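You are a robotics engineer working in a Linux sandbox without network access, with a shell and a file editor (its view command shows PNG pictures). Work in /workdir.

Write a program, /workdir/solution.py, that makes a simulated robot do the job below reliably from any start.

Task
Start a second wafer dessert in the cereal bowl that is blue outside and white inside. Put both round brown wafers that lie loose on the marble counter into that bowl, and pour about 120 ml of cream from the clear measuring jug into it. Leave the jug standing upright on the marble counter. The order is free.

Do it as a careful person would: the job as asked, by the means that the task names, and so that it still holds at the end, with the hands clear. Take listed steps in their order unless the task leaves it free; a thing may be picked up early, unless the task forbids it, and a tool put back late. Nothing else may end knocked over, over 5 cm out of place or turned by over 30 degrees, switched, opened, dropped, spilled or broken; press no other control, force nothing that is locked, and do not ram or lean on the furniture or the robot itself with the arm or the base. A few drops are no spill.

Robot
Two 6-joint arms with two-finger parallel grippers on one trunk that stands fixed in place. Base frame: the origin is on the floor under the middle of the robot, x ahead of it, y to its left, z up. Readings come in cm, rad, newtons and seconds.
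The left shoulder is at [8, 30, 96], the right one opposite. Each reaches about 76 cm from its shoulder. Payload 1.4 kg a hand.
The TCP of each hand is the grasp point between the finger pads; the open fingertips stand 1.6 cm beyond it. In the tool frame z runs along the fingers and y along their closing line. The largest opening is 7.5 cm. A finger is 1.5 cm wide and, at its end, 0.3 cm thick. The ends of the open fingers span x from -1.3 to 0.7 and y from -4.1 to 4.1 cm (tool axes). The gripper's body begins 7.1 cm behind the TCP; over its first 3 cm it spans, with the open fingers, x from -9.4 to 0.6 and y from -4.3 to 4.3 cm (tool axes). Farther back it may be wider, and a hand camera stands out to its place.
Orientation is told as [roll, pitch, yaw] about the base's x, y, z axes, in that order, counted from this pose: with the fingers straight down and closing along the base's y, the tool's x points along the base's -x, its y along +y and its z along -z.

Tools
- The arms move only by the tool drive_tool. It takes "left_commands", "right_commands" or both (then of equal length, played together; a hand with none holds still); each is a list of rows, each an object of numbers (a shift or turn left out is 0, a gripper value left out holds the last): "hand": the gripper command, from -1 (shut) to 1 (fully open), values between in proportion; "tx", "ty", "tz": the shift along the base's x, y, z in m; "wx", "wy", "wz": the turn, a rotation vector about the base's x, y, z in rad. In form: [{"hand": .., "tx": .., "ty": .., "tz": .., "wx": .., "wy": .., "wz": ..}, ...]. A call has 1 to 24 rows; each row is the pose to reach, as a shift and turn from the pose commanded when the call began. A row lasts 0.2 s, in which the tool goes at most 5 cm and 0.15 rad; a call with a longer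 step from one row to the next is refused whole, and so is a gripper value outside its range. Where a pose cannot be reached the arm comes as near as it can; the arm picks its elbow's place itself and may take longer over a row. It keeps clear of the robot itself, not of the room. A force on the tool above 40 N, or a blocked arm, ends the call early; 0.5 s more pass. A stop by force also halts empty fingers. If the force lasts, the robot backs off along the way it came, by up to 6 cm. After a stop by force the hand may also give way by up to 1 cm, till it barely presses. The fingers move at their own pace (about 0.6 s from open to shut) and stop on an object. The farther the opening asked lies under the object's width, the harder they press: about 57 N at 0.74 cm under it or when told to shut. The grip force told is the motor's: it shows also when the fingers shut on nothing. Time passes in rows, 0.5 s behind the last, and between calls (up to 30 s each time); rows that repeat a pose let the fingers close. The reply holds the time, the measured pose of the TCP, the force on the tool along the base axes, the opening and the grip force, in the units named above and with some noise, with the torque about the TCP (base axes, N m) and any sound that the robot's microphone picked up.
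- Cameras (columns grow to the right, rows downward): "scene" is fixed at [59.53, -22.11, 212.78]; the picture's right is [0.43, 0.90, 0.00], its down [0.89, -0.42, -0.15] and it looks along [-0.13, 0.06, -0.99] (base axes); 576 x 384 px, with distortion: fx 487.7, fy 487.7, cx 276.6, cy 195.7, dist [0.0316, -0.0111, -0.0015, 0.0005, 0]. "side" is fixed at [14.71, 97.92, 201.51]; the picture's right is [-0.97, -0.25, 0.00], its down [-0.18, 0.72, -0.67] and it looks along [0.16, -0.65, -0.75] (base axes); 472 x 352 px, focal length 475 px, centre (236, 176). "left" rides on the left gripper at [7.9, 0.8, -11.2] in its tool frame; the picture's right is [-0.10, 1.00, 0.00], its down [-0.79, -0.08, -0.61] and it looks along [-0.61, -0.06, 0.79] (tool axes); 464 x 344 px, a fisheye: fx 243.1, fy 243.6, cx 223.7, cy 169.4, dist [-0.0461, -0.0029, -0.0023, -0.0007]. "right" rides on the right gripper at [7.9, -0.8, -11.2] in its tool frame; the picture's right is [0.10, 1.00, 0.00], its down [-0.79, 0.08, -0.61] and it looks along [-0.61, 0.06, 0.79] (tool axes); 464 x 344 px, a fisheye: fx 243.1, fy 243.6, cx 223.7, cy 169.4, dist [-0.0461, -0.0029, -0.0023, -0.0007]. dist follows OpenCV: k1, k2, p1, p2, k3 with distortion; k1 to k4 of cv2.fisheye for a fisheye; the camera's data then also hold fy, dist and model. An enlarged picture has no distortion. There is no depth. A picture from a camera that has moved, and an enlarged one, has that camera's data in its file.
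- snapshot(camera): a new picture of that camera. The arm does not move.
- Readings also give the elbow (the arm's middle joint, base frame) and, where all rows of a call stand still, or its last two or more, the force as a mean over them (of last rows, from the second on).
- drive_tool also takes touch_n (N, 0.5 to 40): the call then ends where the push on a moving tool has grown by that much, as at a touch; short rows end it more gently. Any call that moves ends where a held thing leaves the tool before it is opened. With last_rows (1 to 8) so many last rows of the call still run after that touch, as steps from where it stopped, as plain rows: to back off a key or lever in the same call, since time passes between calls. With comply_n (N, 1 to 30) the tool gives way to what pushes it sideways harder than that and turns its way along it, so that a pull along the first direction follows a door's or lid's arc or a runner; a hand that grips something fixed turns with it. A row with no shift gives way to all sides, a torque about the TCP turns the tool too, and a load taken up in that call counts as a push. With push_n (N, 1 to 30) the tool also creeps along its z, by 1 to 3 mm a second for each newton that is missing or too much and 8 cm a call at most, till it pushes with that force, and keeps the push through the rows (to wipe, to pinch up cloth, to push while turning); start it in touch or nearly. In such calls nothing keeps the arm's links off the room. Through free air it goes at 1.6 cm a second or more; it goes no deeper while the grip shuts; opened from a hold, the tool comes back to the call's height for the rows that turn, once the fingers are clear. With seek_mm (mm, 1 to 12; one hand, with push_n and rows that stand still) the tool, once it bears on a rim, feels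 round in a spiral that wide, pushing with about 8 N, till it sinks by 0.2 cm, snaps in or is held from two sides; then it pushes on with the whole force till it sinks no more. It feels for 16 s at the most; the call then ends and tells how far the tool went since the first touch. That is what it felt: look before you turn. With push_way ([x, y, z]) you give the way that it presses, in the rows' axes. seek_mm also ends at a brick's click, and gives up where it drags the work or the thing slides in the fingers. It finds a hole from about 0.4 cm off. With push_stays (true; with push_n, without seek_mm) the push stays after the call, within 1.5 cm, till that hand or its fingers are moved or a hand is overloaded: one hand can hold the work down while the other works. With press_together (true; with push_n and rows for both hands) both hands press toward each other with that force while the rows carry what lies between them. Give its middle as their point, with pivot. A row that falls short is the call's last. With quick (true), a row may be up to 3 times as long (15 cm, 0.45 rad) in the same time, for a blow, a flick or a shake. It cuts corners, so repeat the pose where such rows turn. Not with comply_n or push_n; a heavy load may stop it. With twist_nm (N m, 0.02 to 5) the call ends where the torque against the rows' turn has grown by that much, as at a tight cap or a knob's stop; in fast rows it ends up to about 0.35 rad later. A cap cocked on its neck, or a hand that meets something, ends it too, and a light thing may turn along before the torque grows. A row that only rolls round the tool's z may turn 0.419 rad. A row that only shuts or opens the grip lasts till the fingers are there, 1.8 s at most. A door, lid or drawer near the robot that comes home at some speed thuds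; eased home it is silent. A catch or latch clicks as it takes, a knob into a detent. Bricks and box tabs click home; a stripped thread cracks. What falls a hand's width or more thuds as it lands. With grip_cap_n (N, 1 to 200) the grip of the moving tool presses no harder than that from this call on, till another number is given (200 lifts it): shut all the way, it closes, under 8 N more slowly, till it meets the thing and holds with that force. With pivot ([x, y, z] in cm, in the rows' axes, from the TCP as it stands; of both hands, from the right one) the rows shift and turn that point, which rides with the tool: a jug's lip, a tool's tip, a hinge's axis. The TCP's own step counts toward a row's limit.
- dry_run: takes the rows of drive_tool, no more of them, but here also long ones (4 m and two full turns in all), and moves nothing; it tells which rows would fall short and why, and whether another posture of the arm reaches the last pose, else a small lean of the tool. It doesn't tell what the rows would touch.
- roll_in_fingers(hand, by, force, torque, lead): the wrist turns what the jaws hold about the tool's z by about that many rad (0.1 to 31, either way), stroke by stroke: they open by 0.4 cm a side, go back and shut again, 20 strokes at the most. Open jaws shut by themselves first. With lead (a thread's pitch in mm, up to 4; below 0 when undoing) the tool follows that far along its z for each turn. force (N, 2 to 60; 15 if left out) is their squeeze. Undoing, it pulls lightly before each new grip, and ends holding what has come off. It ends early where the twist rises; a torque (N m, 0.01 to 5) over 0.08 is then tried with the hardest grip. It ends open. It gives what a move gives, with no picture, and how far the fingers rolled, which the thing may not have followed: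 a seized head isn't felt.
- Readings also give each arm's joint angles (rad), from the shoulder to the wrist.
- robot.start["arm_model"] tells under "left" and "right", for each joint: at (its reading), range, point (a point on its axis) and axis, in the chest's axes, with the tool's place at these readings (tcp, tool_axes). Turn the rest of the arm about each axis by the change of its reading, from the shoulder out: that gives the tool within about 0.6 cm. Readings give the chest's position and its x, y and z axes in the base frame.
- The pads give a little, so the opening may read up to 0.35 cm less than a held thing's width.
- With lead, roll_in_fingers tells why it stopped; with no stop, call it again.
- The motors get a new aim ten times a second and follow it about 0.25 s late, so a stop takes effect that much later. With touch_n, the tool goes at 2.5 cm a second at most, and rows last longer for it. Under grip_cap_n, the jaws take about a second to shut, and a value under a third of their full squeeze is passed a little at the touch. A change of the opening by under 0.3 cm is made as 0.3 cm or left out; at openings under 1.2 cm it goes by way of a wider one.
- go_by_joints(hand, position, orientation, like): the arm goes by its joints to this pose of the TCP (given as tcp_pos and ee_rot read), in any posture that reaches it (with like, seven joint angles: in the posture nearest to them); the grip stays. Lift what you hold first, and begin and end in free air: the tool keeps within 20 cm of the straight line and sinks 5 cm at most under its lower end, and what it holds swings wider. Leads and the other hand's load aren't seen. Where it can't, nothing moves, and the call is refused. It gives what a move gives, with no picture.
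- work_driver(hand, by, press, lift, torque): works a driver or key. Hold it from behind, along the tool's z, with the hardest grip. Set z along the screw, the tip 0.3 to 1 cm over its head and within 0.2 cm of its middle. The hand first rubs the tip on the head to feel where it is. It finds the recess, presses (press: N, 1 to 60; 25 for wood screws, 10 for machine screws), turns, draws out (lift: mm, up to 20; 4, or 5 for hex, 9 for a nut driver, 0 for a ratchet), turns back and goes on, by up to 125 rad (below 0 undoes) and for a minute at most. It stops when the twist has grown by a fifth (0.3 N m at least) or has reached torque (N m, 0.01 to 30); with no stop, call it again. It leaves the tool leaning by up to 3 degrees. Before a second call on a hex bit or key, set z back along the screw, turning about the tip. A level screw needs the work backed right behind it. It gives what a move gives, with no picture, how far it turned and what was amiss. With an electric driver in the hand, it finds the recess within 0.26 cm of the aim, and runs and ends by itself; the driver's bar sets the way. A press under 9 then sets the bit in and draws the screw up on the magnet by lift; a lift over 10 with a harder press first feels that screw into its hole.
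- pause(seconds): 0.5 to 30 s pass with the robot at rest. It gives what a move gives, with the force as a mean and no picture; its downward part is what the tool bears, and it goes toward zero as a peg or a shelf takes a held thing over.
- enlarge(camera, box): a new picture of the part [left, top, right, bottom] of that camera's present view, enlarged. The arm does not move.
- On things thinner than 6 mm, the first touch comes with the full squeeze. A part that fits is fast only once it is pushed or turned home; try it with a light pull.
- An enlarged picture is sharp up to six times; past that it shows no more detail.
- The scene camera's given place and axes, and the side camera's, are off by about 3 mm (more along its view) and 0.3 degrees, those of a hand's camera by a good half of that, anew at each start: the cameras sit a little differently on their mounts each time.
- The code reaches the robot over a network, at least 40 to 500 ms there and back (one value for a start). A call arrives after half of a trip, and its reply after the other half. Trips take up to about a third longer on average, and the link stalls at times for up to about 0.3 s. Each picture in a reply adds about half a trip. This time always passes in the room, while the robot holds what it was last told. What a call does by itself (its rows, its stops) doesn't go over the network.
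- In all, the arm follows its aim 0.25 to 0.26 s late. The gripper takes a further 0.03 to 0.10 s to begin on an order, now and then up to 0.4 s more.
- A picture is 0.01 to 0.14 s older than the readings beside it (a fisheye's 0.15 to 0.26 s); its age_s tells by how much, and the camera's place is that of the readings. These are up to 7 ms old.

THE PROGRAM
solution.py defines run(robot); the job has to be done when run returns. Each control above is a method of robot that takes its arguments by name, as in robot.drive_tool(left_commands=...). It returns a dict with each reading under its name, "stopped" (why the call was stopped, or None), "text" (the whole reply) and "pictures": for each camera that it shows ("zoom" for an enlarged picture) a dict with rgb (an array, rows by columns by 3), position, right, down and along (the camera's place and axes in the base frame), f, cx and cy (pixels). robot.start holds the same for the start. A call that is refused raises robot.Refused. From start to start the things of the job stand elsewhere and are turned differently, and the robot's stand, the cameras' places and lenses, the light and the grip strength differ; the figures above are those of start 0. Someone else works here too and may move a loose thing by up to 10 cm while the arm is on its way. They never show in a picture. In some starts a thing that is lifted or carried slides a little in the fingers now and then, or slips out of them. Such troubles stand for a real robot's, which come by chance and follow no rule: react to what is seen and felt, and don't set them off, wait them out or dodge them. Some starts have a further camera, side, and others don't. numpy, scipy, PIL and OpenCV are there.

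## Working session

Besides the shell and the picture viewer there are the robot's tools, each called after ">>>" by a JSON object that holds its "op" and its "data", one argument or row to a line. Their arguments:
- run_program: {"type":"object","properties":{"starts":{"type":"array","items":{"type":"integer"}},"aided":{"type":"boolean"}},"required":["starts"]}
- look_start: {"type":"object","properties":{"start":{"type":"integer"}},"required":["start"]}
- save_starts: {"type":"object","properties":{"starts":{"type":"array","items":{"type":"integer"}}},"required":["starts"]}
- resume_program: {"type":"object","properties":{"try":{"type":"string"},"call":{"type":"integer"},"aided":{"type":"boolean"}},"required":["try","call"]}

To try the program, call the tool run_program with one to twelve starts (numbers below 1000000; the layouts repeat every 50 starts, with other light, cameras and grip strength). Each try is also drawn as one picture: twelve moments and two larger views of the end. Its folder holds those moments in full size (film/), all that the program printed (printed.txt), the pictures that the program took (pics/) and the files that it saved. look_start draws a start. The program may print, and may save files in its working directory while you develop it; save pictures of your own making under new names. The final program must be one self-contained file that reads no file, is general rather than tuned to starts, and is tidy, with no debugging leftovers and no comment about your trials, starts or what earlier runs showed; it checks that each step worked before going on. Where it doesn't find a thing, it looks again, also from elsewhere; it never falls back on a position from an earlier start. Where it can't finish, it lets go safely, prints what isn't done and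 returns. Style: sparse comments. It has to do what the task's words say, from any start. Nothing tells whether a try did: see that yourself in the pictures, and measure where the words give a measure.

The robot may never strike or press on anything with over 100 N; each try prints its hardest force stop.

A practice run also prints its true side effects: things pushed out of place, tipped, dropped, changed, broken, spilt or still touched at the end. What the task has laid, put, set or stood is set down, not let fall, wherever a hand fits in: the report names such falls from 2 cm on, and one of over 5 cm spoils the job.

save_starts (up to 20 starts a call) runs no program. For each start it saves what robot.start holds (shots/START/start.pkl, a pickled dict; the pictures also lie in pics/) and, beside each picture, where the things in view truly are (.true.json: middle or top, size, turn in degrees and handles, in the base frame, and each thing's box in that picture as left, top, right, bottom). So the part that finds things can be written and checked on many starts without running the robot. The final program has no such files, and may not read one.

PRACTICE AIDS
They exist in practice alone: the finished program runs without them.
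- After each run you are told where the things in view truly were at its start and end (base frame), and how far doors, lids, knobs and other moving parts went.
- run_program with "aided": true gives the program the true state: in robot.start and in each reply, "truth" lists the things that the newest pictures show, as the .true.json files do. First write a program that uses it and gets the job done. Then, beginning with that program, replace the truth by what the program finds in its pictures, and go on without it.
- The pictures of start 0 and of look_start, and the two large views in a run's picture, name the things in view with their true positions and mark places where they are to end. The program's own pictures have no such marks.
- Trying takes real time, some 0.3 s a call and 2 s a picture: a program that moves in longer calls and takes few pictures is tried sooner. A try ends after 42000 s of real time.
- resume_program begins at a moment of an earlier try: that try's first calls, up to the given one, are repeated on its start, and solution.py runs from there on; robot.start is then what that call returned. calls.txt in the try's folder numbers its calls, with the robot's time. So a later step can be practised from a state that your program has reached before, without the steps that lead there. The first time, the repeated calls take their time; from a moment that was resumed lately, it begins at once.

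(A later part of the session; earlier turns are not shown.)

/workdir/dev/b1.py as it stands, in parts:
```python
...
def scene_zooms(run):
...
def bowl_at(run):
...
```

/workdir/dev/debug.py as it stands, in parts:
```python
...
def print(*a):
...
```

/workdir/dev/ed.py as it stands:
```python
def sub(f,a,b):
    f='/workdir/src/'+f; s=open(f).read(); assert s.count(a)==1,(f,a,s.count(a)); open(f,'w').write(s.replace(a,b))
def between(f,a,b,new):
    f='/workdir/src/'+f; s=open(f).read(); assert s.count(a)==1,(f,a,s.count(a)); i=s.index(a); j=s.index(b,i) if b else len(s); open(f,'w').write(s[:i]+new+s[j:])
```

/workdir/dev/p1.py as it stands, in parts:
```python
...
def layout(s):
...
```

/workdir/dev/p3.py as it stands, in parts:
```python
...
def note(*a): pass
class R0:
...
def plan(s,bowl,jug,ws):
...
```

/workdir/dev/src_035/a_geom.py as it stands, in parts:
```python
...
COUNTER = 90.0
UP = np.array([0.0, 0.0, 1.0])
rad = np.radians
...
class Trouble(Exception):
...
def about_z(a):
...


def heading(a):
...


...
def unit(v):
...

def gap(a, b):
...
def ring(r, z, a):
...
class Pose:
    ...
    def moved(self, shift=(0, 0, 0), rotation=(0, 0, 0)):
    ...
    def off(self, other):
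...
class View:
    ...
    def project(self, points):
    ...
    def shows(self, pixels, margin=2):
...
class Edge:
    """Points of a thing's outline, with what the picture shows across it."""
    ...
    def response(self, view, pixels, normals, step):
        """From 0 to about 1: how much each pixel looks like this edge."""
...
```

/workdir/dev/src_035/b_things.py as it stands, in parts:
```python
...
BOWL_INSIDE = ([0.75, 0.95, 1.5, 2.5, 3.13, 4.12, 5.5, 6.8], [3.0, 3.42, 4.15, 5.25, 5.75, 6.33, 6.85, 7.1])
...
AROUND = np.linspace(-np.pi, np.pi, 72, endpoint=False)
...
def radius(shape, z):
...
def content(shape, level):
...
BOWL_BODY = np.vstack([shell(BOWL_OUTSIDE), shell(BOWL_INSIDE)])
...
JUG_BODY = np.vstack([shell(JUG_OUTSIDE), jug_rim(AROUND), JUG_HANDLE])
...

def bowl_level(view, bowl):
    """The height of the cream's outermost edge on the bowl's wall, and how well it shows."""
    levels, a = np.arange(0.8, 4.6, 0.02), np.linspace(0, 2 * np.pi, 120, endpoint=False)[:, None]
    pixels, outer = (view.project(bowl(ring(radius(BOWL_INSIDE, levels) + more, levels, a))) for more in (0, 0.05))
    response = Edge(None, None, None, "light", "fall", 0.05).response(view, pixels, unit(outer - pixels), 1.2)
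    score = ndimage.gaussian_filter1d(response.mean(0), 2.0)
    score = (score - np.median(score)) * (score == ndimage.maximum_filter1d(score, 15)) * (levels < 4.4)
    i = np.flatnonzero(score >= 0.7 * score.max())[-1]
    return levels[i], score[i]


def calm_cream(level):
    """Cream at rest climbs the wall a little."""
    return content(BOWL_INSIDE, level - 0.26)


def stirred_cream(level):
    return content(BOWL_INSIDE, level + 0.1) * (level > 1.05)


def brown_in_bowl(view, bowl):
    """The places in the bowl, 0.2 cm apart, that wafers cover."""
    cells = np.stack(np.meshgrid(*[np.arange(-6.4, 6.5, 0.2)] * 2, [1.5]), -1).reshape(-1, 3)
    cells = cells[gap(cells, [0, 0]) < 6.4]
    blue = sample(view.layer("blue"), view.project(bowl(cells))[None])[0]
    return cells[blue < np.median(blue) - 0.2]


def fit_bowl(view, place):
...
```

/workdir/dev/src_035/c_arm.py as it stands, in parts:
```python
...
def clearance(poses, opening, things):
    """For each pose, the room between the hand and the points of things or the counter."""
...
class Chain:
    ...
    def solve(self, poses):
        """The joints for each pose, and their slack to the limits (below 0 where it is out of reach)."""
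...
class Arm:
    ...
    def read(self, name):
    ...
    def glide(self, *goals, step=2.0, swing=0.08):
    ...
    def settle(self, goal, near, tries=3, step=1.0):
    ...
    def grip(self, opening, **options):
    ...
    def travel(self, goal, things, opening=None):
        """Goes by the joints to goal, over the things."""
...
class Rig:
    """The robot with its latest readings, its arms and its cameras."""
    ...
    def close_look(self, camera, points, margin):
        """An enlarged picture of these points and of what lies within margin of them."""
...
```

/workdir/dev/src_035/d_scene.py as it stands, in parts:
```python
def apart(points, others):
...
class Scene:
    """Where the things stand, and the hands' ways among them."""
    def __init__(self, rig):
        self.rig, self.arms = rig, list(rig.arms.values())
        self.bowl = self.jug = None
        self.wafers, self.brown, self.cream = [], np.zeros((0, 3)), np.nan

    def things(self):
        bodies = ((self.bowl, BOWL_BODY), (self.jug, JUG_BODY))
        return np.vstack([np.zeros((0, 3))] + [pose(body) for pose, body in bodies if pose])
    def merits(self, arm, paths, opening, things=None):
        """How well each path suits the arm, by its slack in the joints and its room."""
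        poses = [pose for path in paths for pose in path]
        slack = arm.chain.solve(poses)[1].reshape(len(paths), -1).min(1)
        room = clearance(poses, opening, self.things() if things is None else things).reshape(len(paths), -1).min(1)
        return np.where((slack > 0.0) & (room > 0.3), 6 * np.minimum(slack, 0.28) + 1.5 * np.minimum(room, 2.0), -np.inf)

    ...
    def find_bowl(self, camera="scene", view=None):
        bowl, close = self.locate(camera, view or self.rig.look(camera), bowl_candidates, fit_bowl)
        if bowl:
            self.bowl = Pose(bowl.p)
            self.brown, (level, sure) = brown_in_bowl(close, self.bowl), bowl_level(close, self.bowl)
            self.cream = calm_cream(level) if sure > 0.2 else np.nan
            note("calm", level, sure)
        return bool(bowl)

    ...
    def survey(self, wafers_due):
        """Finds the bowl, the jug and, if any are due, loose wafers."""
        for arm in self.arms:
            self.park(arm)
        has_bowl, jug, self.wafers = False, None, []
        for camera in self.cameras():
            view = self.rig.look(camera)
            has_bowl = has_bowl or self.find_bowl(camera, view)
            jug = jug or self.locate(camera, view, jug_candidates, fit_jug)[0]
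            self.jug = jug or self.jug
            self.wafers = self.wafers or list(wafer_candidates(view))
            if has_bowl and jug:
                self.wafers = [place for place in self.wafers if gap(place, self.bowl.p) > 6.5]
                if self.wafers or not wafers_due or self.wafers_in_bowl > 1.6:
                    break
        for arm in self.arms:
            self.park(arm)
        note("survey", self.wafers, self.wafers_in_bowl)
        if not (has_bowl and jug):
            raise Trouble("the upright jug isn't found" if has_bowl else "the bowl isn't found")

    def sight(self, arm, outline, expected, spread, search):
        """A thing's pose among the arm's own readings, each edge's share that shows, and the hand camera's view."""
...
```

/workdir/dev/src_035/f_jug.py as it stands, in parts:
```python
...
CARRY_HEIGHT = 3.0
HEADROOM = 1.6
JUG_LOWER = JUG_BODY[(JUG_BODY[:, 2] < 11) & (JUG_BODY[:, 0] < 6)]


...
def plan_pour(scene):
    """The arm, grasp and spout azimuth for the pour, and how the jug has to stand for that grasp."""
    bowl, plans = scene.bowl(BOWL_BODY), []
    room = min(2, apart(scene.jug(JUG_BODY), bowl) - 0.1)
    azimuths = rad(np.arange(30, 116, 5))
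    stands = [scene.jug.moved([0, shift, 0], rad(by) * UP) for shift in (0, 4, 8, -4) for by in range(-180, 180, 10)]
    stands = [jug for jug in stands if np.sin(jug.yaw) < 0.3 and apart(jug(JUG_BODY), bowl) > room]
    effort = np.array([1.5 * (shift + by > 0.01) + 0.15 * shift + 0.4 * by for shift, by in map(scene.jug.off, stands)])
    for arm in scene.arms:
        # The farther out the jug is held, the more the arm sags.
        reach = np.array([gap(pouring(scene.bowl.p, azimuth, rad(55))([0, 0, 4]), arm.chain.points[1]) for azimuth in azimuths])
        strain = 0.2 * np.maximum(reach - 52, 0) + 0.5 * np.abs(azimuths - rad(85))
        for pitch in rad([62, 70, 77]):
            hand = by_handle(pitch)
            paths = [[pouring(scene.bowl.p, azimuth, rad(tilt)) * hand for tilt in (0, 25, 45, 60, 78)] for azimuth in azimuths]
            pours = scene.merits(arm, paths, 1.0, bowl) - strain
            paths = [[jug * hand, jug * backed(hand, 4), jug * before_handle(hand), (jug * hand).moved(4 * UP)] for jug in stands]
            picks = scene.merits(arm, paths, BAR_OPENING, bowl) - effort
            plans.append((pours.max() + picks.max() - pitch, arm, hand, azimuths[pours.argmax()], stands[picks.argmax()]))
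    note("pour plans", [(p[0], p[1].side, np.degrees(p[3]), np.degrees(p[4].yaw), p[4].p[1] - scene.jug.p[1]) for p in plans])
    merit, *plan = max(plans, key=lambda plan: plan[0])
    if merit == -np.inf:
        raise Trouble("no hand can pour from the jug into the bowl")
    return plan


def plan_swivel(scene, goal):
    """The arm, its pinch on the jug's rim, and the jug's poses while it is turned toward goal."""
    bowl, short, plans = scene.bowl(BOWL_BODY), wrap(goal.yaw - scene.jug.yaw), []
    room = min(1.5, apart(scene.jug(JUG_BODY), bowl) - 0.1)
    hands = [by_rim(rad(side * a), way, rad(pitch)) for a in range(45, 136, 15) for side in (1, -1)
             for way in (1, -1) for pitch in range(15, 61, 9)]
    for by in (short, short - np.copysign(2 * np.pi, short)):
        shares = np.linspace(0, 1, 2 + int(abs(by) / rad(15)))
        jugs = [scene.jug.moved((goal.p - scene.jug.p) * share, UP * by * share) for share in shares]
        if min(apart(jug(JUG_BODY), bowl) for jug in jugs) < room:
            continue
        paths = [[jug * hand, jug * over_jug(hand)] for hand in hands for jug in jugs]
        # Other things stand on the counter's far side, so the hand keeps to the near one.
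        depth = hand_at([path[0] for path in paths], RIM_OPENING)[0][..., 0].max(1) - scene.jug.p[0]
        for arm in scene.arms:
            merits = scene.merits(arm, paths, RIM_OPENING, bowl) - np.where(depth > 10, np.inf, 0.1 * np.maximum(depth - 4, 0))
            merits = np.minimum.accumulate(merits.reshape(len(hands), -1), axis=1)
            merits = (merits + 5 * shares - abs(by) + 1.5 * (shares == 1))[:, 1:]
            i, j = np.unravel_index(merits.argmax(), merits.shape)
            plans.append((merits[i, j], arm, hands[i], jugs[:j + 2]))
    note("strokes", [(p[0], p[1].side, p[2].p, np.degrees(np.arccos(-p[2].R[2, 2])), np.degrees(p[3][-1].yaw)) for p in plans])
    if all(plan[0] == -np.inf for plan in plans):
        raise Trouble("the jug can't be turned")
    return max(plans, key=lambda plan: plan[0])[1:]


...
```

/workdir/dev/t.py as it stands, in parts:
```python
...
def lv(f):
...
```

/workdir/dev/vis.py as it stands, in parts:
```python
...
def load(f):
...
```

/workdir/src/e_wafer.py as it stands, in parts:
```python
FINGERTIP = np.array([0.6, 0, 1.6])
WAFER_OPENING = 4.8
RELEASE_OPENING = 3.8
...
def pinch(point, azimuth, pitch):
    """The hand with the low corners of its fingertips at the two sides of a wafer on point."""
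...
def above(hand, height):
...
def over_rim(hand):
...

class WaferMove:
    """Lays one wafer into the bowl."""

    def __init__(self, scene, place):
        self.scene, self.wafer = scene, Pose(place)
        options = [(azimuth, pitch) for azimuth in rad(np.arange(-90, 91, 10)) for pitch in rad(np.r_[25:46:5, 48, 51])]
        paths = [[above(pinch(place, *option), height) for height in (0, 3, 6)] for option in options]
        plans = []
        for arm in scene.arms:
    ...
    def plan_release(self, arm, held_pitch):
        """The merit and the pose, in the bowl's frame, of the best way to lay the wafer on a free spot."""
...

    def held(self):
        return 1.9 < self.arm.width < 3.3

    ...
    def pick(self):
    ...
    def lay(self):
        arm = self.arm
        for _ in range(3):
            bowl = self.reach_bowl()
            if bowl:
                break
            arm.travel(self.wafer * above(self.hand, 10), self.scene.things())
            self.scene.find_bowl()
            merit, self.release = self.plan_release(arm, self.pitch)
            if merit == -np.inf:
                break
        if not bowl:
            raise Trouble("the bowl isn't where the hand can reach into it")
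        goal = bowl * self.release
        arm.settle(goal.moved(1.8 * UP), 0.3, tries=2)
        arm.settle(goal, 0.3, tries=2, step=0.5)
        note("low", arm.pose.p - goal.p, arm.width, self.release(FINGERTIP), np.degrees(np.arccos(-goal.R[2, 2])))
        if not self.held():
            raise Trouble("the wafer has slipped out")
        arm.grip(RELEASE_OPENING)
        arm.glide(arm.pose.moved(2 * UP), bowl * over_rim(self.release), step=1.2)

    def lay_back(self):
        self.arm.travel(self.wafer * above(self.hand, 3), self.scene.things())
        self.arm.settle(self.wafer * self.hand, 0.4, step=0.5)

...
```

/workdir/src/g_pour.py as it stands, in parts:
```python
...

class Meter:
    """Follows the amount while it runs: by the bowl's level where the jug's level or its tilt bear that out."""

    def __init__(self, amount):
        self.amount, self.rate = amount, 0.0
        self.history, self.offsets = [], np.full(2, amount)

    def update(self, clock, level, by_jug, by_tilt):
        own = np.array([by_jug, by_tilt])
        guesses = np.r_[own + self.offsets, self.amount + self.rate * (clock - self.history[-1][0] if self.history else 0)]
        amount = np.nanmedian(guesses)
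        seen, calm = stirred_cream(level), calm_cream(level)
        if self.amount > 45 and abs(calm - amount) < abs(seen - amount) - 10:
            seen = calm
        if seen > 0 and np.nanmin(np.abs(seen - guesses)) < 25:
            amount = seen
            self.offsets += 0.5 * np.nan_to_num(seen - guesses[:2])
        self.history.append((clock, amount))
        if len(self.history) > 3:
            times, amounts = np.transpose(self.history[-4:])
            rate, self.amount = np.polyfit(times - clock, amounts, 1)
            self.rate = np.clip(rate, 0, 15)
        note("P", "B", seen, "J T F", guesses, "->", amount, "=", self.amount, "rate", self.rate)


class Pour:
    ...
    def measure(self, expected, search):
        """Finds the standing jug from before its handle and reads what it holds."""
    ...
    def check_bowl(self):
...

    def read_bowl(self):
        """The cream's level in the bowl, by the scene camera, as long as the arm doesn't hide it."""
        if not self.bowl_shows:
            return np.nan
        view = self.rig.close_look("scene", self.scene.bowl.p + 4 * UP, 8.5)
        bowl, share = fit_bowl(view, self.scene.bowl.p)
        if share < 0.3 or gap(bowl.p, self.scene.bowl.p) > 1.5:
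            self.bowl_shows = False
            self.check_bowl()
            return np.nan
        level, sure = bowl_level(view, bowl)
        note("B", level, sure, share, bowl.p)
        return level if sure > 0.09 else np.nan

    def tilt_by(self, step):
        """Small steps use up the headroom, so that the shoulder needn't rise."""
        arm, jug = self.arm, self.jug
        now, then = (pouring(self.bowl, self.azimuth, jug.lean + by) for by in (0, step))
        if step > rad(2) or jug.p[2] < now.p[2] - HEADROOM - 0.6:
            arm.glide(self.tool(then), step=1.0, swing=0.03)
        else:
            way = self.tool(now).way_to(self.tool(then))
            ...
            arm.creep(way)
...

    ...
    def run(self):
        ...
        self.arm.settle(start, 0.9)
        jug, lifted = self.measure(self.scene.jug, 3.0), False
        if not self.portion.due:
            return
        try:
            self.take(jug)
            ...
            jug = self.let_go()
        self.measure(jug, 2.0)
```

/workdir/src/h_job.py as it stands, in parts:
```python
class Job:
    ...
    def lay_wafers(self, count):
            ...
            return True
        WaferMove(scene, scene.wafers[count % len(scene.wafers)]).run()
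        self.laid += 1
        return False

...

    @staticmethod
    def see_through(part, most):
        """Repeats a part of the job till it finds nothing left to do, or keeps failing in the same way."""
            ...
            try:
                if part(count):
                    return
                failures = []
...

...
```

```bash
cd /workdir; cat > dev/b3.py <<'E'
exec(open('/workdir/dev/b1.py').read().split("if __name__")[0])
data=[]
for run in "036_start29 036_start9 036_start14 036_start16 034_start7 026_start7 026_start4 017_start1 017_start16 017_start4 017_start7".split():
    try: place=bowl_at(run)
    except Exception as e:
        import re
        t=open(f'/workdir/runs/{run}/log.txt').read(); m=re.findall(r'fit_bowl \[\s*([-\d.]+)\s+([-\d.]+)',t)
        place=np.array([*map(float,m[-1]),90])
    fs=scene_zooms(run)
    if run=='036_start29': fs=[f for f in fs if int(f[-8:-5])<300]
    for f in fs:
        v=lv(f)
        if not v.shows(v.project(place+ring(7,6.8,AROUND))).all(): continue
        bowl,share=fit_bowl(v,place)
        if share<0.3: continue
        level,sure=bowl_level(v,bowl)
        if level>1.3: data.append((run,f,bowl.p,level,sure))
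pickle.dump(data,open('/workdir/dev/bowls.pkl','wb')); print(len(data))
E
timeout 570 python3 dev/b3.py
cat > dev/b4.py <<'E'
exec(open('/workdir/dev/t.py').read())
def ripple(view,bowl,level):
    a,z=np.linspace(0,2*np.pi,120,endpoint=False)[:,None],level+np.arange(-0.36,0.37,0.02)
    px,out=(view.project(bowl(ring(radius(BOWL_INSIDE,z)+m,z,a))) for m in (0,0.05))
    r=Edge(None,None,None,"light","fall",0.5).response(view,px,unit(out-px),1.2)
    r=ndimage.gaussian_filter(r,(0.7,1.0),mode=("wrap","nearest"))
    s=r.max(1); w=np.maximum(r-0.6*s[:,None],1e-9); w*=np.abs(z-z[r.argmax(1)][:,None])<0.15
    at=(w@z)/w.sum(1)
    A=np.hstack([np.ones_like(a),np.cos(a),np.sin(a),np.cos(2*a),np.sin(2*a)])
    wt=np.ones(120); good=s>0.4*np.percentile(s,70)
    res=at-np.median(at)
    for k in (0.1,0.06,0.04,0.03,0.02,0.02):
        wt=good/(1+(res/k)**2)
        res=at-A@np.linalg.lstsq(A*wt[:,None],at*wt,rcond=None)[0]
    st=np.abs(at-0.5*(np.roll(at,4)+np.roll(at,-4)))
    return np.median(np.abs(res[good])),np.percentile(np.abs(res[good]),35),np.median(st[good]),np.percentile(st[good],35)
last=None
for run,f,p,level,sure in pickle.load(open('/workdir/dev/bowls.pkl','rb')):
    if run!=last: print('\n==',run); last=run
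    print('%.2f:'%level+'/'.join('%.0f'%(1000*x) for x in ripple(lv(f),Pose(p),level)),end='  ')
E
python3 dev/b4.py
```

```text
132

== 036_start29
1.50:22/13/33/26  1.72:16/9/19/13  1.90:19/12/23/17  2.08:21/14/12/8  2.22:17/10/25/16  2.54:4/2/7/4  2.60:4/3/7/5  2.60:5/3/7/5  2.60:5/3/7/5  2.60:4/3/4/3  2.60:4/3/4/2  2.60:4/3/5/3  2.60:5/3/5/3  2.60:5/3/5/3  2.60:5/3/5/4  2.60:5/3/6/4  2.62:4/3/7/5  2.64:5/3/6/4  
== 036_start9
1.44:59/35/79/45  1.74:34/17/113/67  2.00:36/11/100/36  2.10:60/35/84/56  2.18:35/15/77/48  2.16:35/20/44/26  2.32:34/17/64/37  2.34:32/15/52/26  2.42:71/36/70/48  2.56:70/25/58/38  2.62:48/31/66/43  3.14:5/4/6/4  
== 036_start14
1.58:42/17/68/37  1.86:21/14/48/35  2.02:36/23/71/39  2.08:39/18/39/24  2.24:37/15/38/22  2.30:23/14/53/28  2.34:55/22/52/33  2.50:53/21/58/30  2.58:36/24/68/37  3.04:8/4/13/8  
== 036_start16
1.46:22/13/23/17  1.70:19/11/27/17  1.92:24/14/30/23  2.08:15/9/20/13  2.16:29/16/39/27  2.26:10/6/16/10  2.30:12/8/17/10  2.38:27/16/32/21  2.48:14/9/27/17  2.56:14/9/17/13  2.92:5/3/8/6  
== 034_start7
1.36:13/7/26/13  1.62:10/7/18/11  1.76:19/9/26/14  1.90:13/8/17/11  2.04:11/6/23/14  2.16:8/6/15/12  2.24:17/7/27/17  2.28:13/8/18/13  2.36:14/7/22/18  2.42:20/11/36/21  2.48:11/6/15/11  2.54:17/12/24/17  2.62:17/11/26/17  3.02:5/3/6/4  
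== 026_start7
1.42:25/10/38/20  1.60:6/3/12/7  1.78:28/14/30/25  1.94:26/11/32/18  2.08:17/12/29/21  2.22:31/19/26/17  2.26:11/7/35/18  2.34:29/9/25/17  2.40:42/21/58/35  2.46:39/15/39/22  2.50:10/5/23/8  2.90:3/2/3/3  2.98:3/1/4/3  3.08:3/2/5/2  3.16:4/2/6/4  3.20:6/4/3/2  
== 026_start4
4.36:139/92/120/83  3.34:245/177/216/151  2.46:76/46/93/61  2.16:72/26/93/66  2.08:84/11/107/62  2.04:97/45/74/42  1.88:48/7/55/28  2.12:20/10/28/11  2.26:12/7/78/16  2.28:10/7/24/14  2.40:18/10/46/22  2.46:17/10/79/18  2.48:15/8/87/22  2.60:15/10/74/22  2.94:6/4/5/3  
== 017_start1
1.54:33/21/42/29  1.68:31/23/23/17  1.92:16/9/25/17  2.10:17/11/14/10  2.20:26/15/25/18  2.28:11/6/23/12  2.34:21/13/15/11  2.42:32/24/30/18  2.50:14/7/21/12  2.62:16/8/35/24  3.02:4/3/6/4  
== 017_start16
1.54:18/12/24/16  1.74:17/10/23/15  1.94:23/14/36/29  2.12:19/8/21/15  2.22:14/10/20/13  2.26:26/14/26/17  2.34:22/12/31/20  2.46:16/11/23/16  2.46:22/12/36/21  2.54:26/19/39/25  2.56:26/14/39/28  2.72:13/8/23/14  3.06:6/4/6/4  
== 017_start4
1.52:13/8/27/15  1.80:10/8/22/15  1.96:39/12/43/26  2.14:9/5/21/12  2.26:12/8/21/12  2.28:9/5/12/8  2.38:16/11/24/13  2.50:14/9/33/20  2.50:11/6/17/13  2.58:22/12/107/36  2.66:36/14/78/46  3.04:5/3/8/3  
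```

```bash
cd /workdir; cat dev/p3.py; cat > /tmp/e.py <<'E'
import sys; sys.path.insert(0,'/workdir/dev')
from ed import *
between('b_things.py','def bowl_level(view','def brown_in_bowl','''def bowl_level(view, bowl):
    """The height of the cream's outermost edge on the bowl's wall, how well it shows, and how ragged it is."""
    levels, a = np.arange(0.8, 4.6, 0.02), np.linspace(0, 2 * np.pi, 120, endpoint=False)[:, None]
    pixels, outer = (view.project(bowl(ring(radius(BOWL_INSIDE, levels) + more, levels, a))) for more in (0, 0.05))
    response = Edge(None, None, None, "light", "fall", 0.05).response(view, pixels, unit(outer - pixels), 1.2)
    score = ndimage.gaussian_filter1d(response.mean(0), 2.0)
    score = (score - np.median(score)) * (score == ndimage.maximum_filter1d(score, 15)) * (levels < 4.4)
    i = np.flatnonzero(score >= 0.7 * score.max())[-1]
    near = ndimage.gaussian_filter(response / (10 - 9 * response), (0.7, 1.0)) * (np.abs(levels - levels[i]) < 0.37)
    top = near.max(1, keepdims=True)
    weight = np.maximum(near - 0.6 * top, 1e-9) * (np.abs(levels - levels[near.argmax(1), None]) < 0.15)
    edge = weight @ levels / weight.sum(1)
    bends = np.abs(edge - (np.roll(edge, 4) + np.roll(edge, -4)) / 2)
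    return levels[i], score[i], np.median(bends[top[:, 0] >= 0.4 * np.percentile(top, 70)])


def calm_cream(level):
    """Cream at rest climbs the wall a little."""
    return content(BOWL_INSIDE, level - np.interp(level, [2.5, 2.95], [0.19, 0.26]))


def stirred_cream(level):
    return content(BOWL_INSIDE, level + 0.1) * (level > 1.05)


''')
sub('d_scene.py','(level, sure) = brown','(level, sure, _) = brown')
between('g_pour.py','class Meter:','        if seen > 0 and','''class Meter:
    """Follows the amount while it runs: by the bowl's level where the jug's level or its tilt bear that out."""

    def __init__(self, amount):
        self.amount, self.rate = amount, 0.0
        self.history, self.offsets, self.calm_offset = [], np.full(2, amount), None

    def in_bowl(self, level, ragged, expected):
        """Stirred cream has a ragged edge that lies farther in than the smooth one of calm cream."""
        stirred, calm = stirred_cream(level), calm_cream(level)
        if level > 1.3 and (abs(stirred - expected) - abs(calm - expected)) / 12 > 3 * np.log(ragged / 0.0105 + 1e-3):
            if self.calm_offset is None:
                self.calm_offset = np.clip(0.8 * (expected - calm), -12, 12)
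            return calm + self.calm_offset
        return stirred

    def update(self, clock, edge, by_jug, by_tilt):
        own = np.array([by_jug, by_tilt])
        guesses = np.r_[own + self.offsets, self.amount + self.rate * (clock - self.history[-1][0] if self.history else 0)]
        amount = np.nanmedian(guesses)
        seen = self.in_bowl(*edge, amount) if edge else np.nan
''')
between('g_pour.py','    def read_bowl(self','    def tilt_by','''    def read_bowl(self):
        """The cream's edge in the bowl, by the scene camera, as long as the arm doesn't hide it."""
        if not self.bowl_shows:
            return None
        view = self.rig.close_look("scene", self.scene.bowl.p + 4 * UP, 8.5)
        bowl, share = fit_bowl(view, self.scene.bowl.p)
        if share < 0.3 or gap(bowl.p, self.scene.bowl.p) > 1.5:
            self.bowl_shows = False
            self.check_bowl()
            return None
        level, sure, ragged = bowl_level(view, bowl)
        note("B", level, "%.2f/%.0f" % (sure, 1000 * ragged), share, bowl.p)
        return (level, ragged) if sure > 0.09 else None

''')
sub('g_pour.py','''        jug, lifted = self.measure(self.scene.jug, 3.0), False
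''','''        jug, lifted = self.measure(self.scene.jug, 3.0), False
        before = self.volume
''')
sub('g_pour.py','''        self.measure(jug, 2.0)
''','''        self.measure(jug, 2.0)
        if self.volume > before - 5:
            raise Trouble("no cream has run")
''')
E
python3 /tmp/e.py; cat > dev/b5.py <<'E'
exec(open('/workdir/dev/t.py').read())
last=None
for run,f,p,level,sure in pickle.load(open('/workdir/dev/bowls.pkl','rb')):
    if run!=last: print('\n==',run,end=' '); last=run
    l,s,r=bowl_level(lv(f),Pose(p)); print('%.2f:%.0f'%(l,1000*r),end=' ')
E
python3 dev/b5.py
```

```text
from p1 import *
for f in sorted(glob.glob('/workdir/src/[d-h]_*.py')): exec(compile(open(f).read(),f,'exec'))
def note(*a): pass
class R0:
    def __init__(s,n): s.start=pickle.load(open(f'/workdir/shots/{n}/start.pkl','rb'))
def plan(s,bowl,jug,ws):
    j=Scene(Rig(R0(s))); j.bowl,j.jug=bowl,jug; t0=time.time(); o=f'{s} y{np.degrees(j.jug.yaw):.0f}: '
    try:
        for w in ws:
            m=WaferMove(j,w); h=m.release; sp=h(FINGERTIP); j.brown=np.vstack([j.brown]+[sp+ring(r,0,AROUND[::3]) for r in (.3,.6,.9,1.1,1.3)])
            o+=f'{m.arm.side[0]} az{np.degrees(m.azimuth):.0f} p{np.degrees(m.pitch):.0f}->{np.degrees(np.arccos(-h.R[2,2])):.0f} {sp[0]:.0f},{sp[1]:.0f} h{sp[2]-.75:.1f}; '
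        for _ in range(5):
            arm,hand,az,st=plan_pour(j)
            if max(st.off(j.jug))<.01: o+=f'POUR {arm.side[0]} p{np.degrees(np.arccos(-hand.R[2,2])):.0f} b{np.degrees(az):.0f}'; break
            a,h,js=plan_swivel(j,st); o+=f'[{a.side[0]} p{np.degrees(np.arccos(-h.R[2,2])):.0f} {np.degrees(js[-1].yaw):.0f}/{np.degrees(st.yaw):.0f} dy{js[-1].p[1]-j.jug.p[1]:.0f}] '; j.jug=js[-1]
    except Trouble as e: o+='!!! '+str(e)
    print(o,f'{time.time()-t0:.0f}s',flush=True)
if __name__=='__main__':
  for s in map(int,sys.argv[1:]) if sys.argv[1:] else range(40): plan(s,*layout(s))

== 036_start29 1.50:33 1.72:19 1.90:23 2.08:12 2.22:25 2.54:7 2.60:7 2.60:7 2.60:7 2.60:4 2.60:4 2.60:5 2.60:5 2.60:5 2.60:5 2.60:6 2.62:7 2.64:6 
== 036_start9 1.44:76 1.74:113 2.00:100 2.10:83 2.18:77 2.16:44 2.32:66 2.34:52 2.42:69 2.56:61 2.62:69 3.14:6 
== 036_start14 1.58:68 1.86:48 2.02:73 2.08:43 2.24:39 2.30:53 2.34:52 2.50:58 2.58:69 3.04:13 
== 036_start16 1.46:23 1.70:27 1.92:30 2.08:20 2.16:39 2.26:16 2.30:17 2.38:32 2.48:27 2.56:18 2.92:8 
== 034_start7 1.36:26 1.62:18 1.76:26 1.90:17 2.04:24 2.16:15 2.24:28 2.28:18 2.36:23 2.42:36 2.48:15 2.54:24 2.62:26 3.02:6 
== 026_start7 1.42:38 1.60:12 1.78:30 1.94:32 2.08:29 2.22:25 2.26:41 2.34:25 2.40:58 2.46:39 2.50:23 2.90:3 2.98:4 3.08:5 3.16:6 3.20:3 
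== 026_start4 4.36:103 3.34:224 2.46:94 2.16:94 2.08:107 2.04:68 1.88:59 2.12:23 2.26:78 2.28:24 2.40:46 2.46:81 2.48:87 2.60:67 2.94:5 
== 017_start1 1.54:42 1.68:23 1.92:25 2.10:14 2.20:26 2.28:23 2.34:15 2.42:30 2.50:21 2.62:35 3.02:6 
== 017_start16 1.54:24 1.74:23 1.94:36 2.12:20 2.22:20 2.26:26 2.34:31 2.46:23 2.46:35 2.54:39 2.56:39 2.72:23 3.06:6 
== 017_start4 1.52:25 1.80:22 1.96:43 2.14:21 2.26:22 2.28:12 2.38:24 2.50:33 2.50:17 2.58:109 2.66:78 3.04:8 
```

```bash
cd /workdir; cat dev/p1.py | head -20; cat > dev/p6.py <<'E'
from p3 import *
for s in range(40):
    b,j,ws=layout(s); print(s,'b',b.p[:2].round(0),'j',j.p[:2].round(0),'%.0f'%np.degrees(j.yaw),'w',[w[:2].round(0).tolist() for w in ws],end=' | ' if s%2==0 else '\n')
b,jug,ws=layout(29)
sc=Scene(Rig(R0(29))); sc.jug=Pose([58,-40,90]); sc.bowl=b
m=WaferMove(sc,ws[0])
print('release merits (left/right), held pitch 35')
for x in (66,69,72,75):
    o=f'{x}: '
    for y in (-12,-8,-4,0,4,8,12,16):
        sc.bowl=Pose([x,y,90]); r=[m.plan_release(a,rad(35)) for a in sc.arms]
        o+=f'y{y}:'+'/'.join('-' if k==-np.inf else '%.1f'%(h(FINGERTIP)[2]-.75) for k,h in r)+'  '
    print(o,flush=True)
E
cd dev; timeout 570 python3 p6.py
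```

```text
from t import *
import time
def layout(s):
    tr=json.load(open(f'/workdir/shots/{s}/pics/000_scene.true.json'))['things']
    b=[t for t in tr if t['name']=='cereal bowl'][0]; j=[t for t in tr if t['name']=='measuring jug'][0]
    ws=np.array([t['centre'] for t in tr if t['name']=='vanilla wafer']); ws[:,2]=90
    jc=np.array(j['centre'])-1.5*heading(rad(j['yaw'])); jc[2]=90
    return Pose([*b['centre'][:2],90]),Pose(jc,about_z(rad(j['yaw']))),ws
def chains(s):
    d=pickle.load(open(f'/workdir/shots/{s}/start.pkl','rb'))
    return {k:Chain(d['arm_model'][k],np.array(d['chest position'])) for k in ('left','right')}
def pour_pose(bowl,beta,th,off=-3,margin=2):
    R=about_z(beta+np.pi)@turn([0,-th,0])
    z=max(6.8+(7.45+off+(margin-1.15)/np.cos(th))/np.tan(th+.066),2.5+14.42*np.cos(th)-2.1*np.sin(th))
    lip=bowl.p+off*heading(beta)+UP*z
    return Pose(lip-R@JUG_LIP,R)
if __name__=='__main__':
  for s in (0,2,4,5,6,9,16,18,22,29,39):
    bowl,jug,ws=layout(s); C=chains(s)['right']
    print(s,bowl.p[:2]); betas=np.arange(20,141,10); print('     ',' '.join(f'{b:5d}' for b in betas))
0 b [58.  3.] j [ 46. -23.] 6 w [[53.0, 18.0], [45.0, -2.0]] | 1 b [58. -6.] j [ 46. -23.] -8 w [[49.0, 9.0], [47.0, -11.0]]
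2 b [49.  2.] j [ 48. -21.] -95 w [[42.0, 26.0], [38.0, -6.0]] | 3 b [53.  1.] j [ 43. -24.] 134 w [[53.0, 23.0], [40.0, -3.0]]
4 b [67. 11.] j [ 58. -18.] 159 w [[57.0, 24.0], [54.0, 4.0]] | 5 b [44. -1.] j [ 52. -36.] 158 w [[49.0, 21.0], [38.0, -16.0]]
6 b [69. 10.] j [ 59. -11.] 77 w [[55.0, 26.0], [51.0, 5.0]] | 7 b [66.  9.] j [ 61. -20.] 28 w [[54.0, 23.0], [51.0, 6.0]]
8 b [57.  6.] j [ 55. -27.] -22 w [[58.0, 23.0], [43.0, 3.0]] | 9 b [46.  6.] j [ 51. -25.] 35 w [[60.0, 29.0], [44.0, -5.0]]
10 b [58.  9.] j [ 47. -10.] 17 w [[58.0, 28.0], [45.0, 8.0]] | 11 b [58.  0.] j [ 54. -28.] 148 w [[53.0, 15.0], [47.0, -2.0]]
12 b [58.  2.] j [ 59. -32.] 89 w [[46.0, 22.0], [44.0, -4.0]] | 13 b [50. -0.] j [ 49. -24.] -104 w [[50.0, 17.0], [45.0, -13.0]]
14 b [66.  4.] j [ 60. -23.] -176 w [[73.0, 22.0], [53.0, -1.0]] | 15 b [58. -4.] j [ 50. -29.] -179 w [[47.0, 12.0], [44.0, -10.0]]
16 b [68. -0.] j [ 58. -28.] 47 w [[63.0, 22.0], [52.0, -6.0]] | 17 b [55.  1.] j [ 57. -22.] 146 w [[55.0, 17.0], [44.0, -8.0]]
18 b [66. 12.] j [ 63. -12.] -55 w [[58.0, 23.0], [55.0, 7.0]] | 19 b [57.  1.] j [ 47. -23.] -174 w [[50.0, 21.0], [43.0, -6.0]]
20 b [56.  2.] j [ 51. -15.] -81 w [[52.0, 25.0], [42.0, -2.0]] | 21 b [55.  7.] j [ 53. -27.] -143 w [[53.0, 23.0], [43.0, 4.0]]
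22 b [ 51. -11.] j [ 51. -31.] -124 w [[52.0, 11.0], [37.0, -18.0]] | 23 b [55.  2.] j [ 52. -24.] 134 w [[55.0, 26.0], [43.0, -5.0]]
24 b [57.  1.] j [ 45. -23.] -9 w [[46.0, 14.0], [44.0, -7.0]] | 25 b [52. -4.] j [ 48. -32.] 39 w [[50.0, 14.0], [40.0, -14.0]]
26 b [54. -3.] j [ 42. -32.] -102 w [[54.0, 18.0], [41.0, -9.0]] | 27 b [57.  1.] j [ 55. -30.] 101 w [[56.0, 18.0], [44.0, -7.0]]
28 b [47.  8.] j [ 54. -16.] 169 w [[63.0, 17.0], [45.0, -4.0]] | 29 b [67.  2.] j [ 62. -23.] 173 w [[69.0, 21.0], [52.0, -1.0]]
30 b [57. -1.] j [ 55. -28.] -71 w [[52.0, 22.0], [44.0, -14.0]] | 31 b [56.  2.] j [ 54. -22.] -113 w [[61.0, 21.0], [46.0, -8.0]]
32 b [56. 12.] j [ 52. -23.] 170 w [[46.0, 30.0], [43.0, 1.0]] | 33 b [48.  6.] j [ 57. -20.] 82 w [[62.0, 19.0], [44.0, -8.0]]
34 b [50. -1.] j [ 48. -35.] 138 w [[56.0, 17.0], [45.0, -16.0]] | 35 b [52. -1.] j [ 44. -21.] -118 w [[54.0, 22.0], [39.0, -4.0]]
36 b [48.  1.] j [ 56. -32.] 179 w [[52.0, 19.0], [44.0, -12.0]] | 37 b [56. -3.] j [ 53. -30.] -23 w [[50.0, 19.0], [44.0, -11.0]]
38 b [56.  3.] j [ 51. -24.] 82 w [[57.0, 25.0], [43.0, -3.0]] | 39 b [65.  0.] j [ 61. -22.] -25 w [[57.0, 25.0], [50.0, -8.0]]
release merits (left/right), held pitch 35
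66: y-12:-/0.6  y-8:3.0/0.7  y-4:3.0/0.7  y0:1.4/1.4  y4:0.7/3.0  y8:0.7/3.0  y12:0.6/-  y16:0.6/-  
69: y-12:-/0.7  y-8:-/1.4  y-4:3.0/3.0  y0:3.0/3.0  y4:3.0/3.0  y8:1.4/-  y12:0.7/-  y16:0.7/-  
72: y-12:-/3.0  y-8:-/3.0  y-4:-/3.0  y0:-/-  y4:3.0/-  y8:3.0/-  y12:3.0/-  y16:1.4/-  
75: y-12:-/3.0  y-8:-/-  y-4:-/-  y0:-/-  y4:-/-  y8:-/-  y12:3.0/-  y16:3.0/-  
```

```bash
cd /workdir; cat > /tmp/e.py <<'E'
import sys; sys.path.insert(0,'/workdir/dev')
from ed import *
between('e_wafer.py','class WaferMove:','    def held(self)','''def plan_pick(scene, arm, place, best_pitch=rad(33)):
    """The merit, azimuth and pitch of the arm's best pinch at place."""
    options = [(azimuth, pitch) for azimuth in rad(np.arange(-90, 91, 10)) for pitch in rad(np.r_[25:46:5, 48, 51])]
    paths = [[above(pinch(place, *option), height) for height in (0, 3, 6)] for option in options]
    merits = scene.merits(arm, paths, WAFER_OPENING) - [4 * abs(pitch - best_pitch) for _, pitch in options]
    return merits.max(), *options[merits.argmax()]


def plan_release(scene, arm, held_pitch):
    """The merit and the pose, in the bowl's frame, of the best way to lay the wafer on a free spot."""
    hands, costs = [], []
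    for azimuth in rad(np.arange(-90, 91, 15)):
        for ahead, aside in ((-3.0, 0), (-1.6, 0), (1.0, -1.5), (1.0, 1.5), (2.4, 0)):
            spot = about_z(azimuth) @ [ahead, aside, BOWL_INSIDE[0][0]]
            taken = np.sum(gap(scene.brown, spot) < 1.4) > 10
            for pitch in rad(np.arange(20, 71, 5)):
                for drop in (0.4, 0.9, 1.4, 2.0, 3.0, 3.8):
                    drop = max(drop, 0.8 * taken + 0.3, 1.4 * abs(np.sin(pitch - held_pitch)) + 0.2) + 0.7 * (ahead < -2)
                    hands.append(pinch(spot + min(drop, 3.8) * UP, azimuth, pitch))
                    costs.append(1.5 * drop + 2 * (drop > 1.5) + 2 * (drop > 2.5) + taken)
    paths = [[scene.bowl * hand, scene.bowl * over_rim(hand)] for hand in hands]
    merits = scene.merits(arm, paths, RELEASE_OPENING) - costs
    return merits.max(), hands[merits.argmax()] if merits.max() > -np.inf else None


def plan_relay(scene, arm, held_pitch):
    """Where the arm can set the wafer down for the other one, which reaches into the bowl."""
    other, plans = next(each for each in scene.arms if each is not arm), []
    for place in (np.array([scene.front + x, y, COUNTER]) for x in (1, 5) for y in range(-12, 13, 4)):
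        if gap(scene.things(), place).min() > 4 and all(gap(wafer, place) > 6 for wafer in scene.wafers):
            merit, azimuth, pitch = plan_pick(scene, arm, place, held_pitch)
            plans.append((merit + plan_pick(scene, other, place)[0], pinch(place, azimuth, pitch)))
    if all(plan[0] == -np.inf for plan in plans) or not plan_release(scene, other, rad(35))[1]:
        raise Trouble("no hand can take the wafer to the bowl")
    return max(plans, key=lambda plan: plan[0])[1]


class WaferMove:
    """Lays one wafer into the bowl, or within reach of the hand that can do so."""

    def __init__(self, scene, place):
        self.scene, self.wafer, plans = scene, Pose(place), []
        for arm in scene.arms:
            merit, azimuth, pitch = plan_pick(scene, arm, place)
            if merit > -np.inf:
                more, release = plan_release(scene, arm, pitch)
                plans.append((merit + max(more, -30), arm, azimuth, pitch, release))
        note("plan", [(p[0], p[1].side, *np.degrees(p[2:4])) for p in plans])
        if not plans:
            raise Trouble("no hand reaches the wafer")
        _, self.arm, self.azimuth, self.pitch, self.release = max(plans, key=lambda plan: plan[0])
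        self.hand = pinch(np.zeros(3), self.azimuth, self.pitch)
        self.relay = None if self.release else plan_relay(scene, self.arm, self.pitch)

''')
sub('e_wafer.py','''            merit, self.release = self.plan_release(arm, self.pitch)
            if merit == -np.inf:
''','''            self.release = plan_release(self.scene, arm, self.pitch)[1]
            if not self.release:
''')
between('e_wafer.py','    def lay_back(self)',None,'''    def set_down(self, hand):
        if self.held():
            self.arm.travel(above(hand, 3), self.scene.things())
            self.arm.settle(hand, 0.4, step=0.5)
        self.arm.grip(WAFER_OPENING)
        self.arm.glide(above(self.arm.pose, 5))

    def run(self):
        """Tells whether the wafer has got into the bowl."""
        try:
            self.pick()
            if self.relay:
                self.set_down(self.relay)
            else:
                self.lay()
        except Trouble:
            self.set_down(self.wafer * self.hand)
            raise
        return not self.relay
''')
sub('h_job.py','''        WaferMove(scene, scene.wafers[count % len(scene.wafers)]).run()
        self.laid += 1
''','''        self.laid += WaferMove(scene, scene.wafers[count % len(scene.wafers)]).run()
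''')
sub('h_job.py','''    @staticmethod
    def see_through(part, most):''','''    def see_through(self, part, most):''')
sub('h_job.py','''            try:
                if part(count):''','''            self.scene.setbacks = len(failures)
            try:
                if part(count):''')
sub('d_scene.py','''np.zeros((0, 3)), np.nan

''','''np.zeros((0, 3)), np.nan
        self.front, self.setbacks, self.chance = np.inf, 0, np.random.default_rng(0)

''')
sub('d_scene.py','''        """How well each path suits the arm, by its slack in the joints and its room."""''','''        """How well each path suits the arm, by its slack in the joints and its room. Setbacks give others a chance."""''')
sub('d_scene.py','''        return np.where((slack > 0.0) & (room > 0.3), 6 * np.minimum(slack, 0.28) + 1.5 * np.minimum(room, 2.0), -np.inf)''',
'''        merits = 6 * np.minimum(slack, 0.28) + 1.5 * np.minimum(room, 2.0)
        merits += 0.4 * np.clip(self.setbacks - 1, 0, 3) * self.chance.random(len(paths))
        return np.where((slack > 0.0) & (room > 0.3), merits, -np.inf)''')
sub('d_scene.py','''else "the bowl isn't found")
''','''else "the bowl isn't found")
        self.front = min(self.front, jug.p[0], *(place[0] for place in self.wafers))
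''')
E
python3 /tmp/e.py; cat > dev/p7.py <<'E'
from p3 import *
def plan2(s,bowl,jug,ws,tag):
    j=Scene(Rig(R0(s))); j.bowl,j.jug=bowl,jug; t0=time.time(); o=f'{s} {tag} b{bowl.p[:2].round(0)} j{jug.p[:2].round(0)} y{np.degrees(j.jug.yaw):.0f}: '
    j.front=min(jug.p[0],*[w[0] for w in ws]); j.wafers=list(ws)
    try:
        while j.wafers:
            m=WaferMove(j,j.wafers[0]); j.wafers.pop(0)
            if m.relay: p=m.relay(FINGERTIP); j.wafers.append(p); o+=f'RELAY {p[:2].round(0)} '; continue
            h=m.release; sp=h(FINGERTIP); j.brown=np.vstack([j.brown]+[sp+ring(r,0,AROUND[::3]) for r in (.3,.6,.9,1.1,1.3)])
            o+=f'{m.arm.side[0]}{np.degrees(m.pitch):.0f} h{sp[2]-.75:.1f}; '
    except Trouble as e: o+='!!! '+str(e)+' '+str(np.round(j.wafers[0][:2]))
    try:
        for _ in range(5):
            arm,hand,az,st=plan_pour(j)
            if max(st.off(j.jug))<.01: o+=f'POUR {arm.side[0]} p{np.degrees(np.arccos(-hand.R[2,2])):.0f} b{np.degrees(az):.0f}'; break
            a,h,js=plan_swivel(j,st); o+=f'[{a.side[0]} {np.degrees(js[-1].yaw):.0f}/{np.degrees(st.yaw):.0f} dy{js[-1].p[1]-j.jug.p[1]:.0f}] '; j.jug=js[-1]
        else: o+='!!! endless'
    except Trouble as e: o+='!!! '+str(e)
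    print(o,f'{time.time()-t0:.0f}s',flush=True)
def corner(s):
    tr=json.load(open(f'/workdir/shots/{s}/pics/000_scene.true.json'))['things']
    return [t for t in tr if t['name']=='counter front'][0]['top'] if 0 else [t for t in tr if t['name'].startswith('counter')][0]
if __name__=='__main__':
    rng=np.random.default_rng(int(sys.argv[1]))
    if sys.argv[1]=='0':
        b,j,ws=layout(29); plan2(29,Pose([70.9,-6.1,90]),j,ws,'run36')
    for k in range(int(sys.argv[2])):
        s=int(rng.integers(40)); b,j,ws=layout(s); c=corner(s); C=(c.get('top') or c.get('centre'))[0]
        which=rng.choice(['b','b','j','j','w'])
        for _ in range(100):
            d=heading(rng.uniform(0,7))*rng.uniform(5,10); b2,j2,w2=b,j,ws.copy()
            if which=='b': b2=b.moved(d)
            elif which=='j': j2=j.moved(d,UP*rng.normal()*.2)
            else: w2[rng.integers(2)]+=d
            B,J=b2(BOWL_BODY),j2(JUG_BODY)
            if apart(B,J)>0.5 and min(gap(np.vstack([B,J]),w).min() for w in w2)>1.5 and C-8<b2.p[0]<C+10 and C-7.5<j2.p[0]<C+10 and (w2[:,0]>C-11.5).all() and (w2[:,0]<C+15).all(): break
        plan2(s,b2,j2,w2,which)
E
cd dev; (timeout 560 python3 p7.py 0 60 > /tmp/mc0.txt 2>&1 &); timeout 560 python3 p7.py 1 60 > /tmp/mc1.txt 2>&1; sleep 5; cat /tmp/mc0.txt /tmp/mc1.txt | wc -l; cat /tmp/mc0.txt /tmp/mc1.txt | grep '!!!\|RELAY\|Error\|h3\.[5-9]'; tail -3 /tmp/mc1.txt
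```

```text
119
29 run36 b[71. -6.] j[ 62. -23.] y173: RELAY [ 53. -12.] r35 h3.0; r35 h3.8; [r -137/-137 dy0] POUR r p70 b90 13s
1 b b[50. -2.] j[ 46. -23.] y-8: l35 h0.4; !!! no hand reaches the wafer [ 47. -11.][r -28/-28 dy0] POUR r p62 b90 4s
7 b b[70.  0.] j[ 61. -20.] y28: l35 h3.0; r35 h3.7; [r -42/-42 dy0] POUR r p77 b90 7s
7 j b[66.  9.] j[ 69. -16.] y44: l35 h0.7; l35 h0.9; [r 73/-156 dy1] [r 87/-147 dy1] [r 73/-153 dy0] [r 87/-157 dy0] [r 73/-153 dy0] !!! endless 15s
33 b b[55. 11.] j[ 57. -20.] y82: !!! no hand reaches the wafer [62. 19.][r 111/-178 dy0] [r -179/-179 dy0] POUR l p70 b60 5s
18 j b[66. 12.] j[ 68. -10.] y-70: l35 h0.6; l35 h1.1; !!! the jug can't be turned 7s
14 b b[69. -4.] j[ 60. -23.] y-176: l51 h3.8; r35 h3.0; [r -136/-136 dy0] POUR r p70 b85 7s
9 w b[46.  6.] j[ 51. -25.] y35: l35 h0.4; !!! no hand reaches the wafer [52. -1.][r -35/-35 dy0] POUR r p62 b100 4s
29 b b[69. -3.] j[ 62. -23.] y173: l45 h3.7; r35 h3.0; [r -137/-137 dy0] POUR r p70 b90 6s
3 b b[49.  5.] j[ 43. -24.] y134: l35 h0.4; r35 h0.4; [r 164/164 dy0] POUR l p62 b65 8s
18 b b[70. 16.] j[ 63. -12.] y-55: l35 h0.7; l35 h1.1; [r -68/-145 dy0] [r -138/-138 dy0] POUR l p70 b35 11s
15 w b[58. -4.] j[ 50. -29.] y-179: l35 h0.6; r35 h0.4; [r -149/-149 dy0] POUR r p62 b85 9s
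```

```bash
cd /workdir; cat > /tmp/e.py <<'E'
import sys; sys.path.insert(0,'/workdir/dev')
from ed import *
sub('f_jug.py','''    stands = [scene.jug.moved([0, shift, 0], rad(by) * UP) for shift in (0, 4, 8, -4) for by in range(-180, 180, 10)]
''','''    nearer = min(0, max(JUG_FARTHEST, scene.front + 5) - scene.jug.p[0])
    stands = [scene.jug.moved([nearer * bool(shift or by), shift, 0], rad(by) * UP)
              for shift in (0, 4, 8, -4) for by in range(-180, 180, 10)]
''')
sub('f_jug.py','''        jugs = [scene.jug.moved((goal.p - scene.jug.p) * share, UP * by * share) for share in shares]
''','''        early = np.minimum(shares * max(1, abs(by) / rad(45)), 1)
        jugs = [scene.jug.moved((goal.p - scene.jug.p) * [first, share, 0], UP * by * share) for first, share in zip(early, shares)]
''')
sub('f_jug.py','HEADROOM = 1.6\n','HEADROOM = 1.6\nJUG_FARTHEST = 62.0\n')
E
python3 /tmp/e.py; cat > dev/p8.py <<'E'
from p7 import *
b,j,ws=layout(7); plan2(7,b,Pose([69,-16,90],about_z(rad(44))),ws,'j')
b,j,ws=layout(18); plan2(18,b,Pose([68,-10,90],about_z(rad(-70))),ws,'j')
for s,bp,w in ((1,[50,-2],[47,-11]),(33,[55,11],[62,19]),(9,[46,6],[52,-1])):
    b,j,ws=layout(s); sc=Scene(Rig(R0(s))); sc.bowl,sc.jug=Pose([*bp,90]),j; place=np.array([*w,90.])
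    options=[(az,p) for az in rad(np.arange(-150,151,10)) for p in rad(np.r_[5:46:5,48,51])]
    poses=[above(pinch(place,*o),h) for o in options for h in (0,3,6)]
    for opening in (4.8,4.0):
        room=clearance(poses,opening,sc.things()).reshape(-1,3).min(1)
        for arm in sc.arms:
            sl=arm.chain.solve(poses)[1].reshape(-1,3).min(1); r=np.where(sl>0,room,-9); k=np.argsort(-r)[:3]
            print(s,opening,arm.side,[(np.degrees(options[i]).round().tolist(),round(r[i],1),round(sl[i],2)) for i in k])
E
cd dev; python3 p8.py 2>&1 | sed 's/np.float64//g'
```

```text
7 j b[66.  9.] j[ 69. -16.] y44: l35 h0.7; l35 h0.9; [r 86/-176 dy1] [r 100/-164 dy0] [r 164/-170 dy0] [r -166/-166 dy0] POUR l p70 b30 13s
18 j b[66. 12.] j[ 68. -10.] y-70: l35 h0.6; l35 h1.1; !!! the jug can't be turned 7s
1 4.8 left [([-40.0, 40.0], (-0.2), (0.6)), ([-40.0, 45.0], (-0.3), (0.78)), ([-50.0, 45.0], (-0.3), (0.78))]
1 4.8 right [([20.0, 51.0], (-0.0), (0.86)), ([40.0, 15.0], (-0.2), (0.2)), ([20.0, 48.0], (-0.2), (0.92))]
1 4.0 left [([-50.0, 48.0], (-0.4), (0.87)), ([-50.0, 45.0], (-0.4), (0.78)), ([-60.0, 35.0], (-0.5), (0.29))]
1 4.0 right [([20.0, 51.0], (0.2), (0.86)), ([20.0, 48.0], (0.0), (0.92)), ([20.0, 45.0], (-0.1), (0.98))]
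33 4.8 left [([-60.0, 51.0], (-0.1), (0.43)), ([-60.0, 48.0], (-0.1), (0.32)), ([-60.0, 45.0], (-0.2), (0.19))]
33 4.8 right [([-150.0, 5.0], (-9.0), (-7.36)), ([-150.0, 10.0], (-9.0), (-7.56)), ([-150.0, 15.0], (-9.0), (-7.77))]
33 4.0 left [([-60.0, 51.0], (0.3), (0.43)), ([-60.0, 48.0], (0.1), (0.32)), ([-60.0, 45.0], (-0.0), (0.19))]
33 4.0 right [([-150.0, 5.0], (-9.0), (-7.36)), ([-150.0, 10.0], (-9.0), (-7.56)), ([-150.0, 15.0], (-9.0), (-7.77))]
9 4.8 left [([10.0, 45.0], (-0.2), (0.52)), ([10.0, 40.0], (-0.3), (0.33)), ([0.0, 45.0], (-0.3), (0.71))]
9 4.8 right [([10.0, 45.0], (-0.2), (0.92)), ([10.0, 40.0], (-0.3), (0.76)), ([20.0, 35.0], (-0.3), (0.64))]
9 4.0 left [([10.0, 45.0], (-0.2), (0.52)), ([20.0, 45.0], (-0.3), (0.19)), ([10.0, 48.0], (-0.3), (0.61))]
9 4.0 right [([10.0, 45.0], (-0.2), (0.92)), ([20.0, 45.0], (-0.3), (0.99)), ([10.0, 48.0], (-0.3), (1.01))]
```

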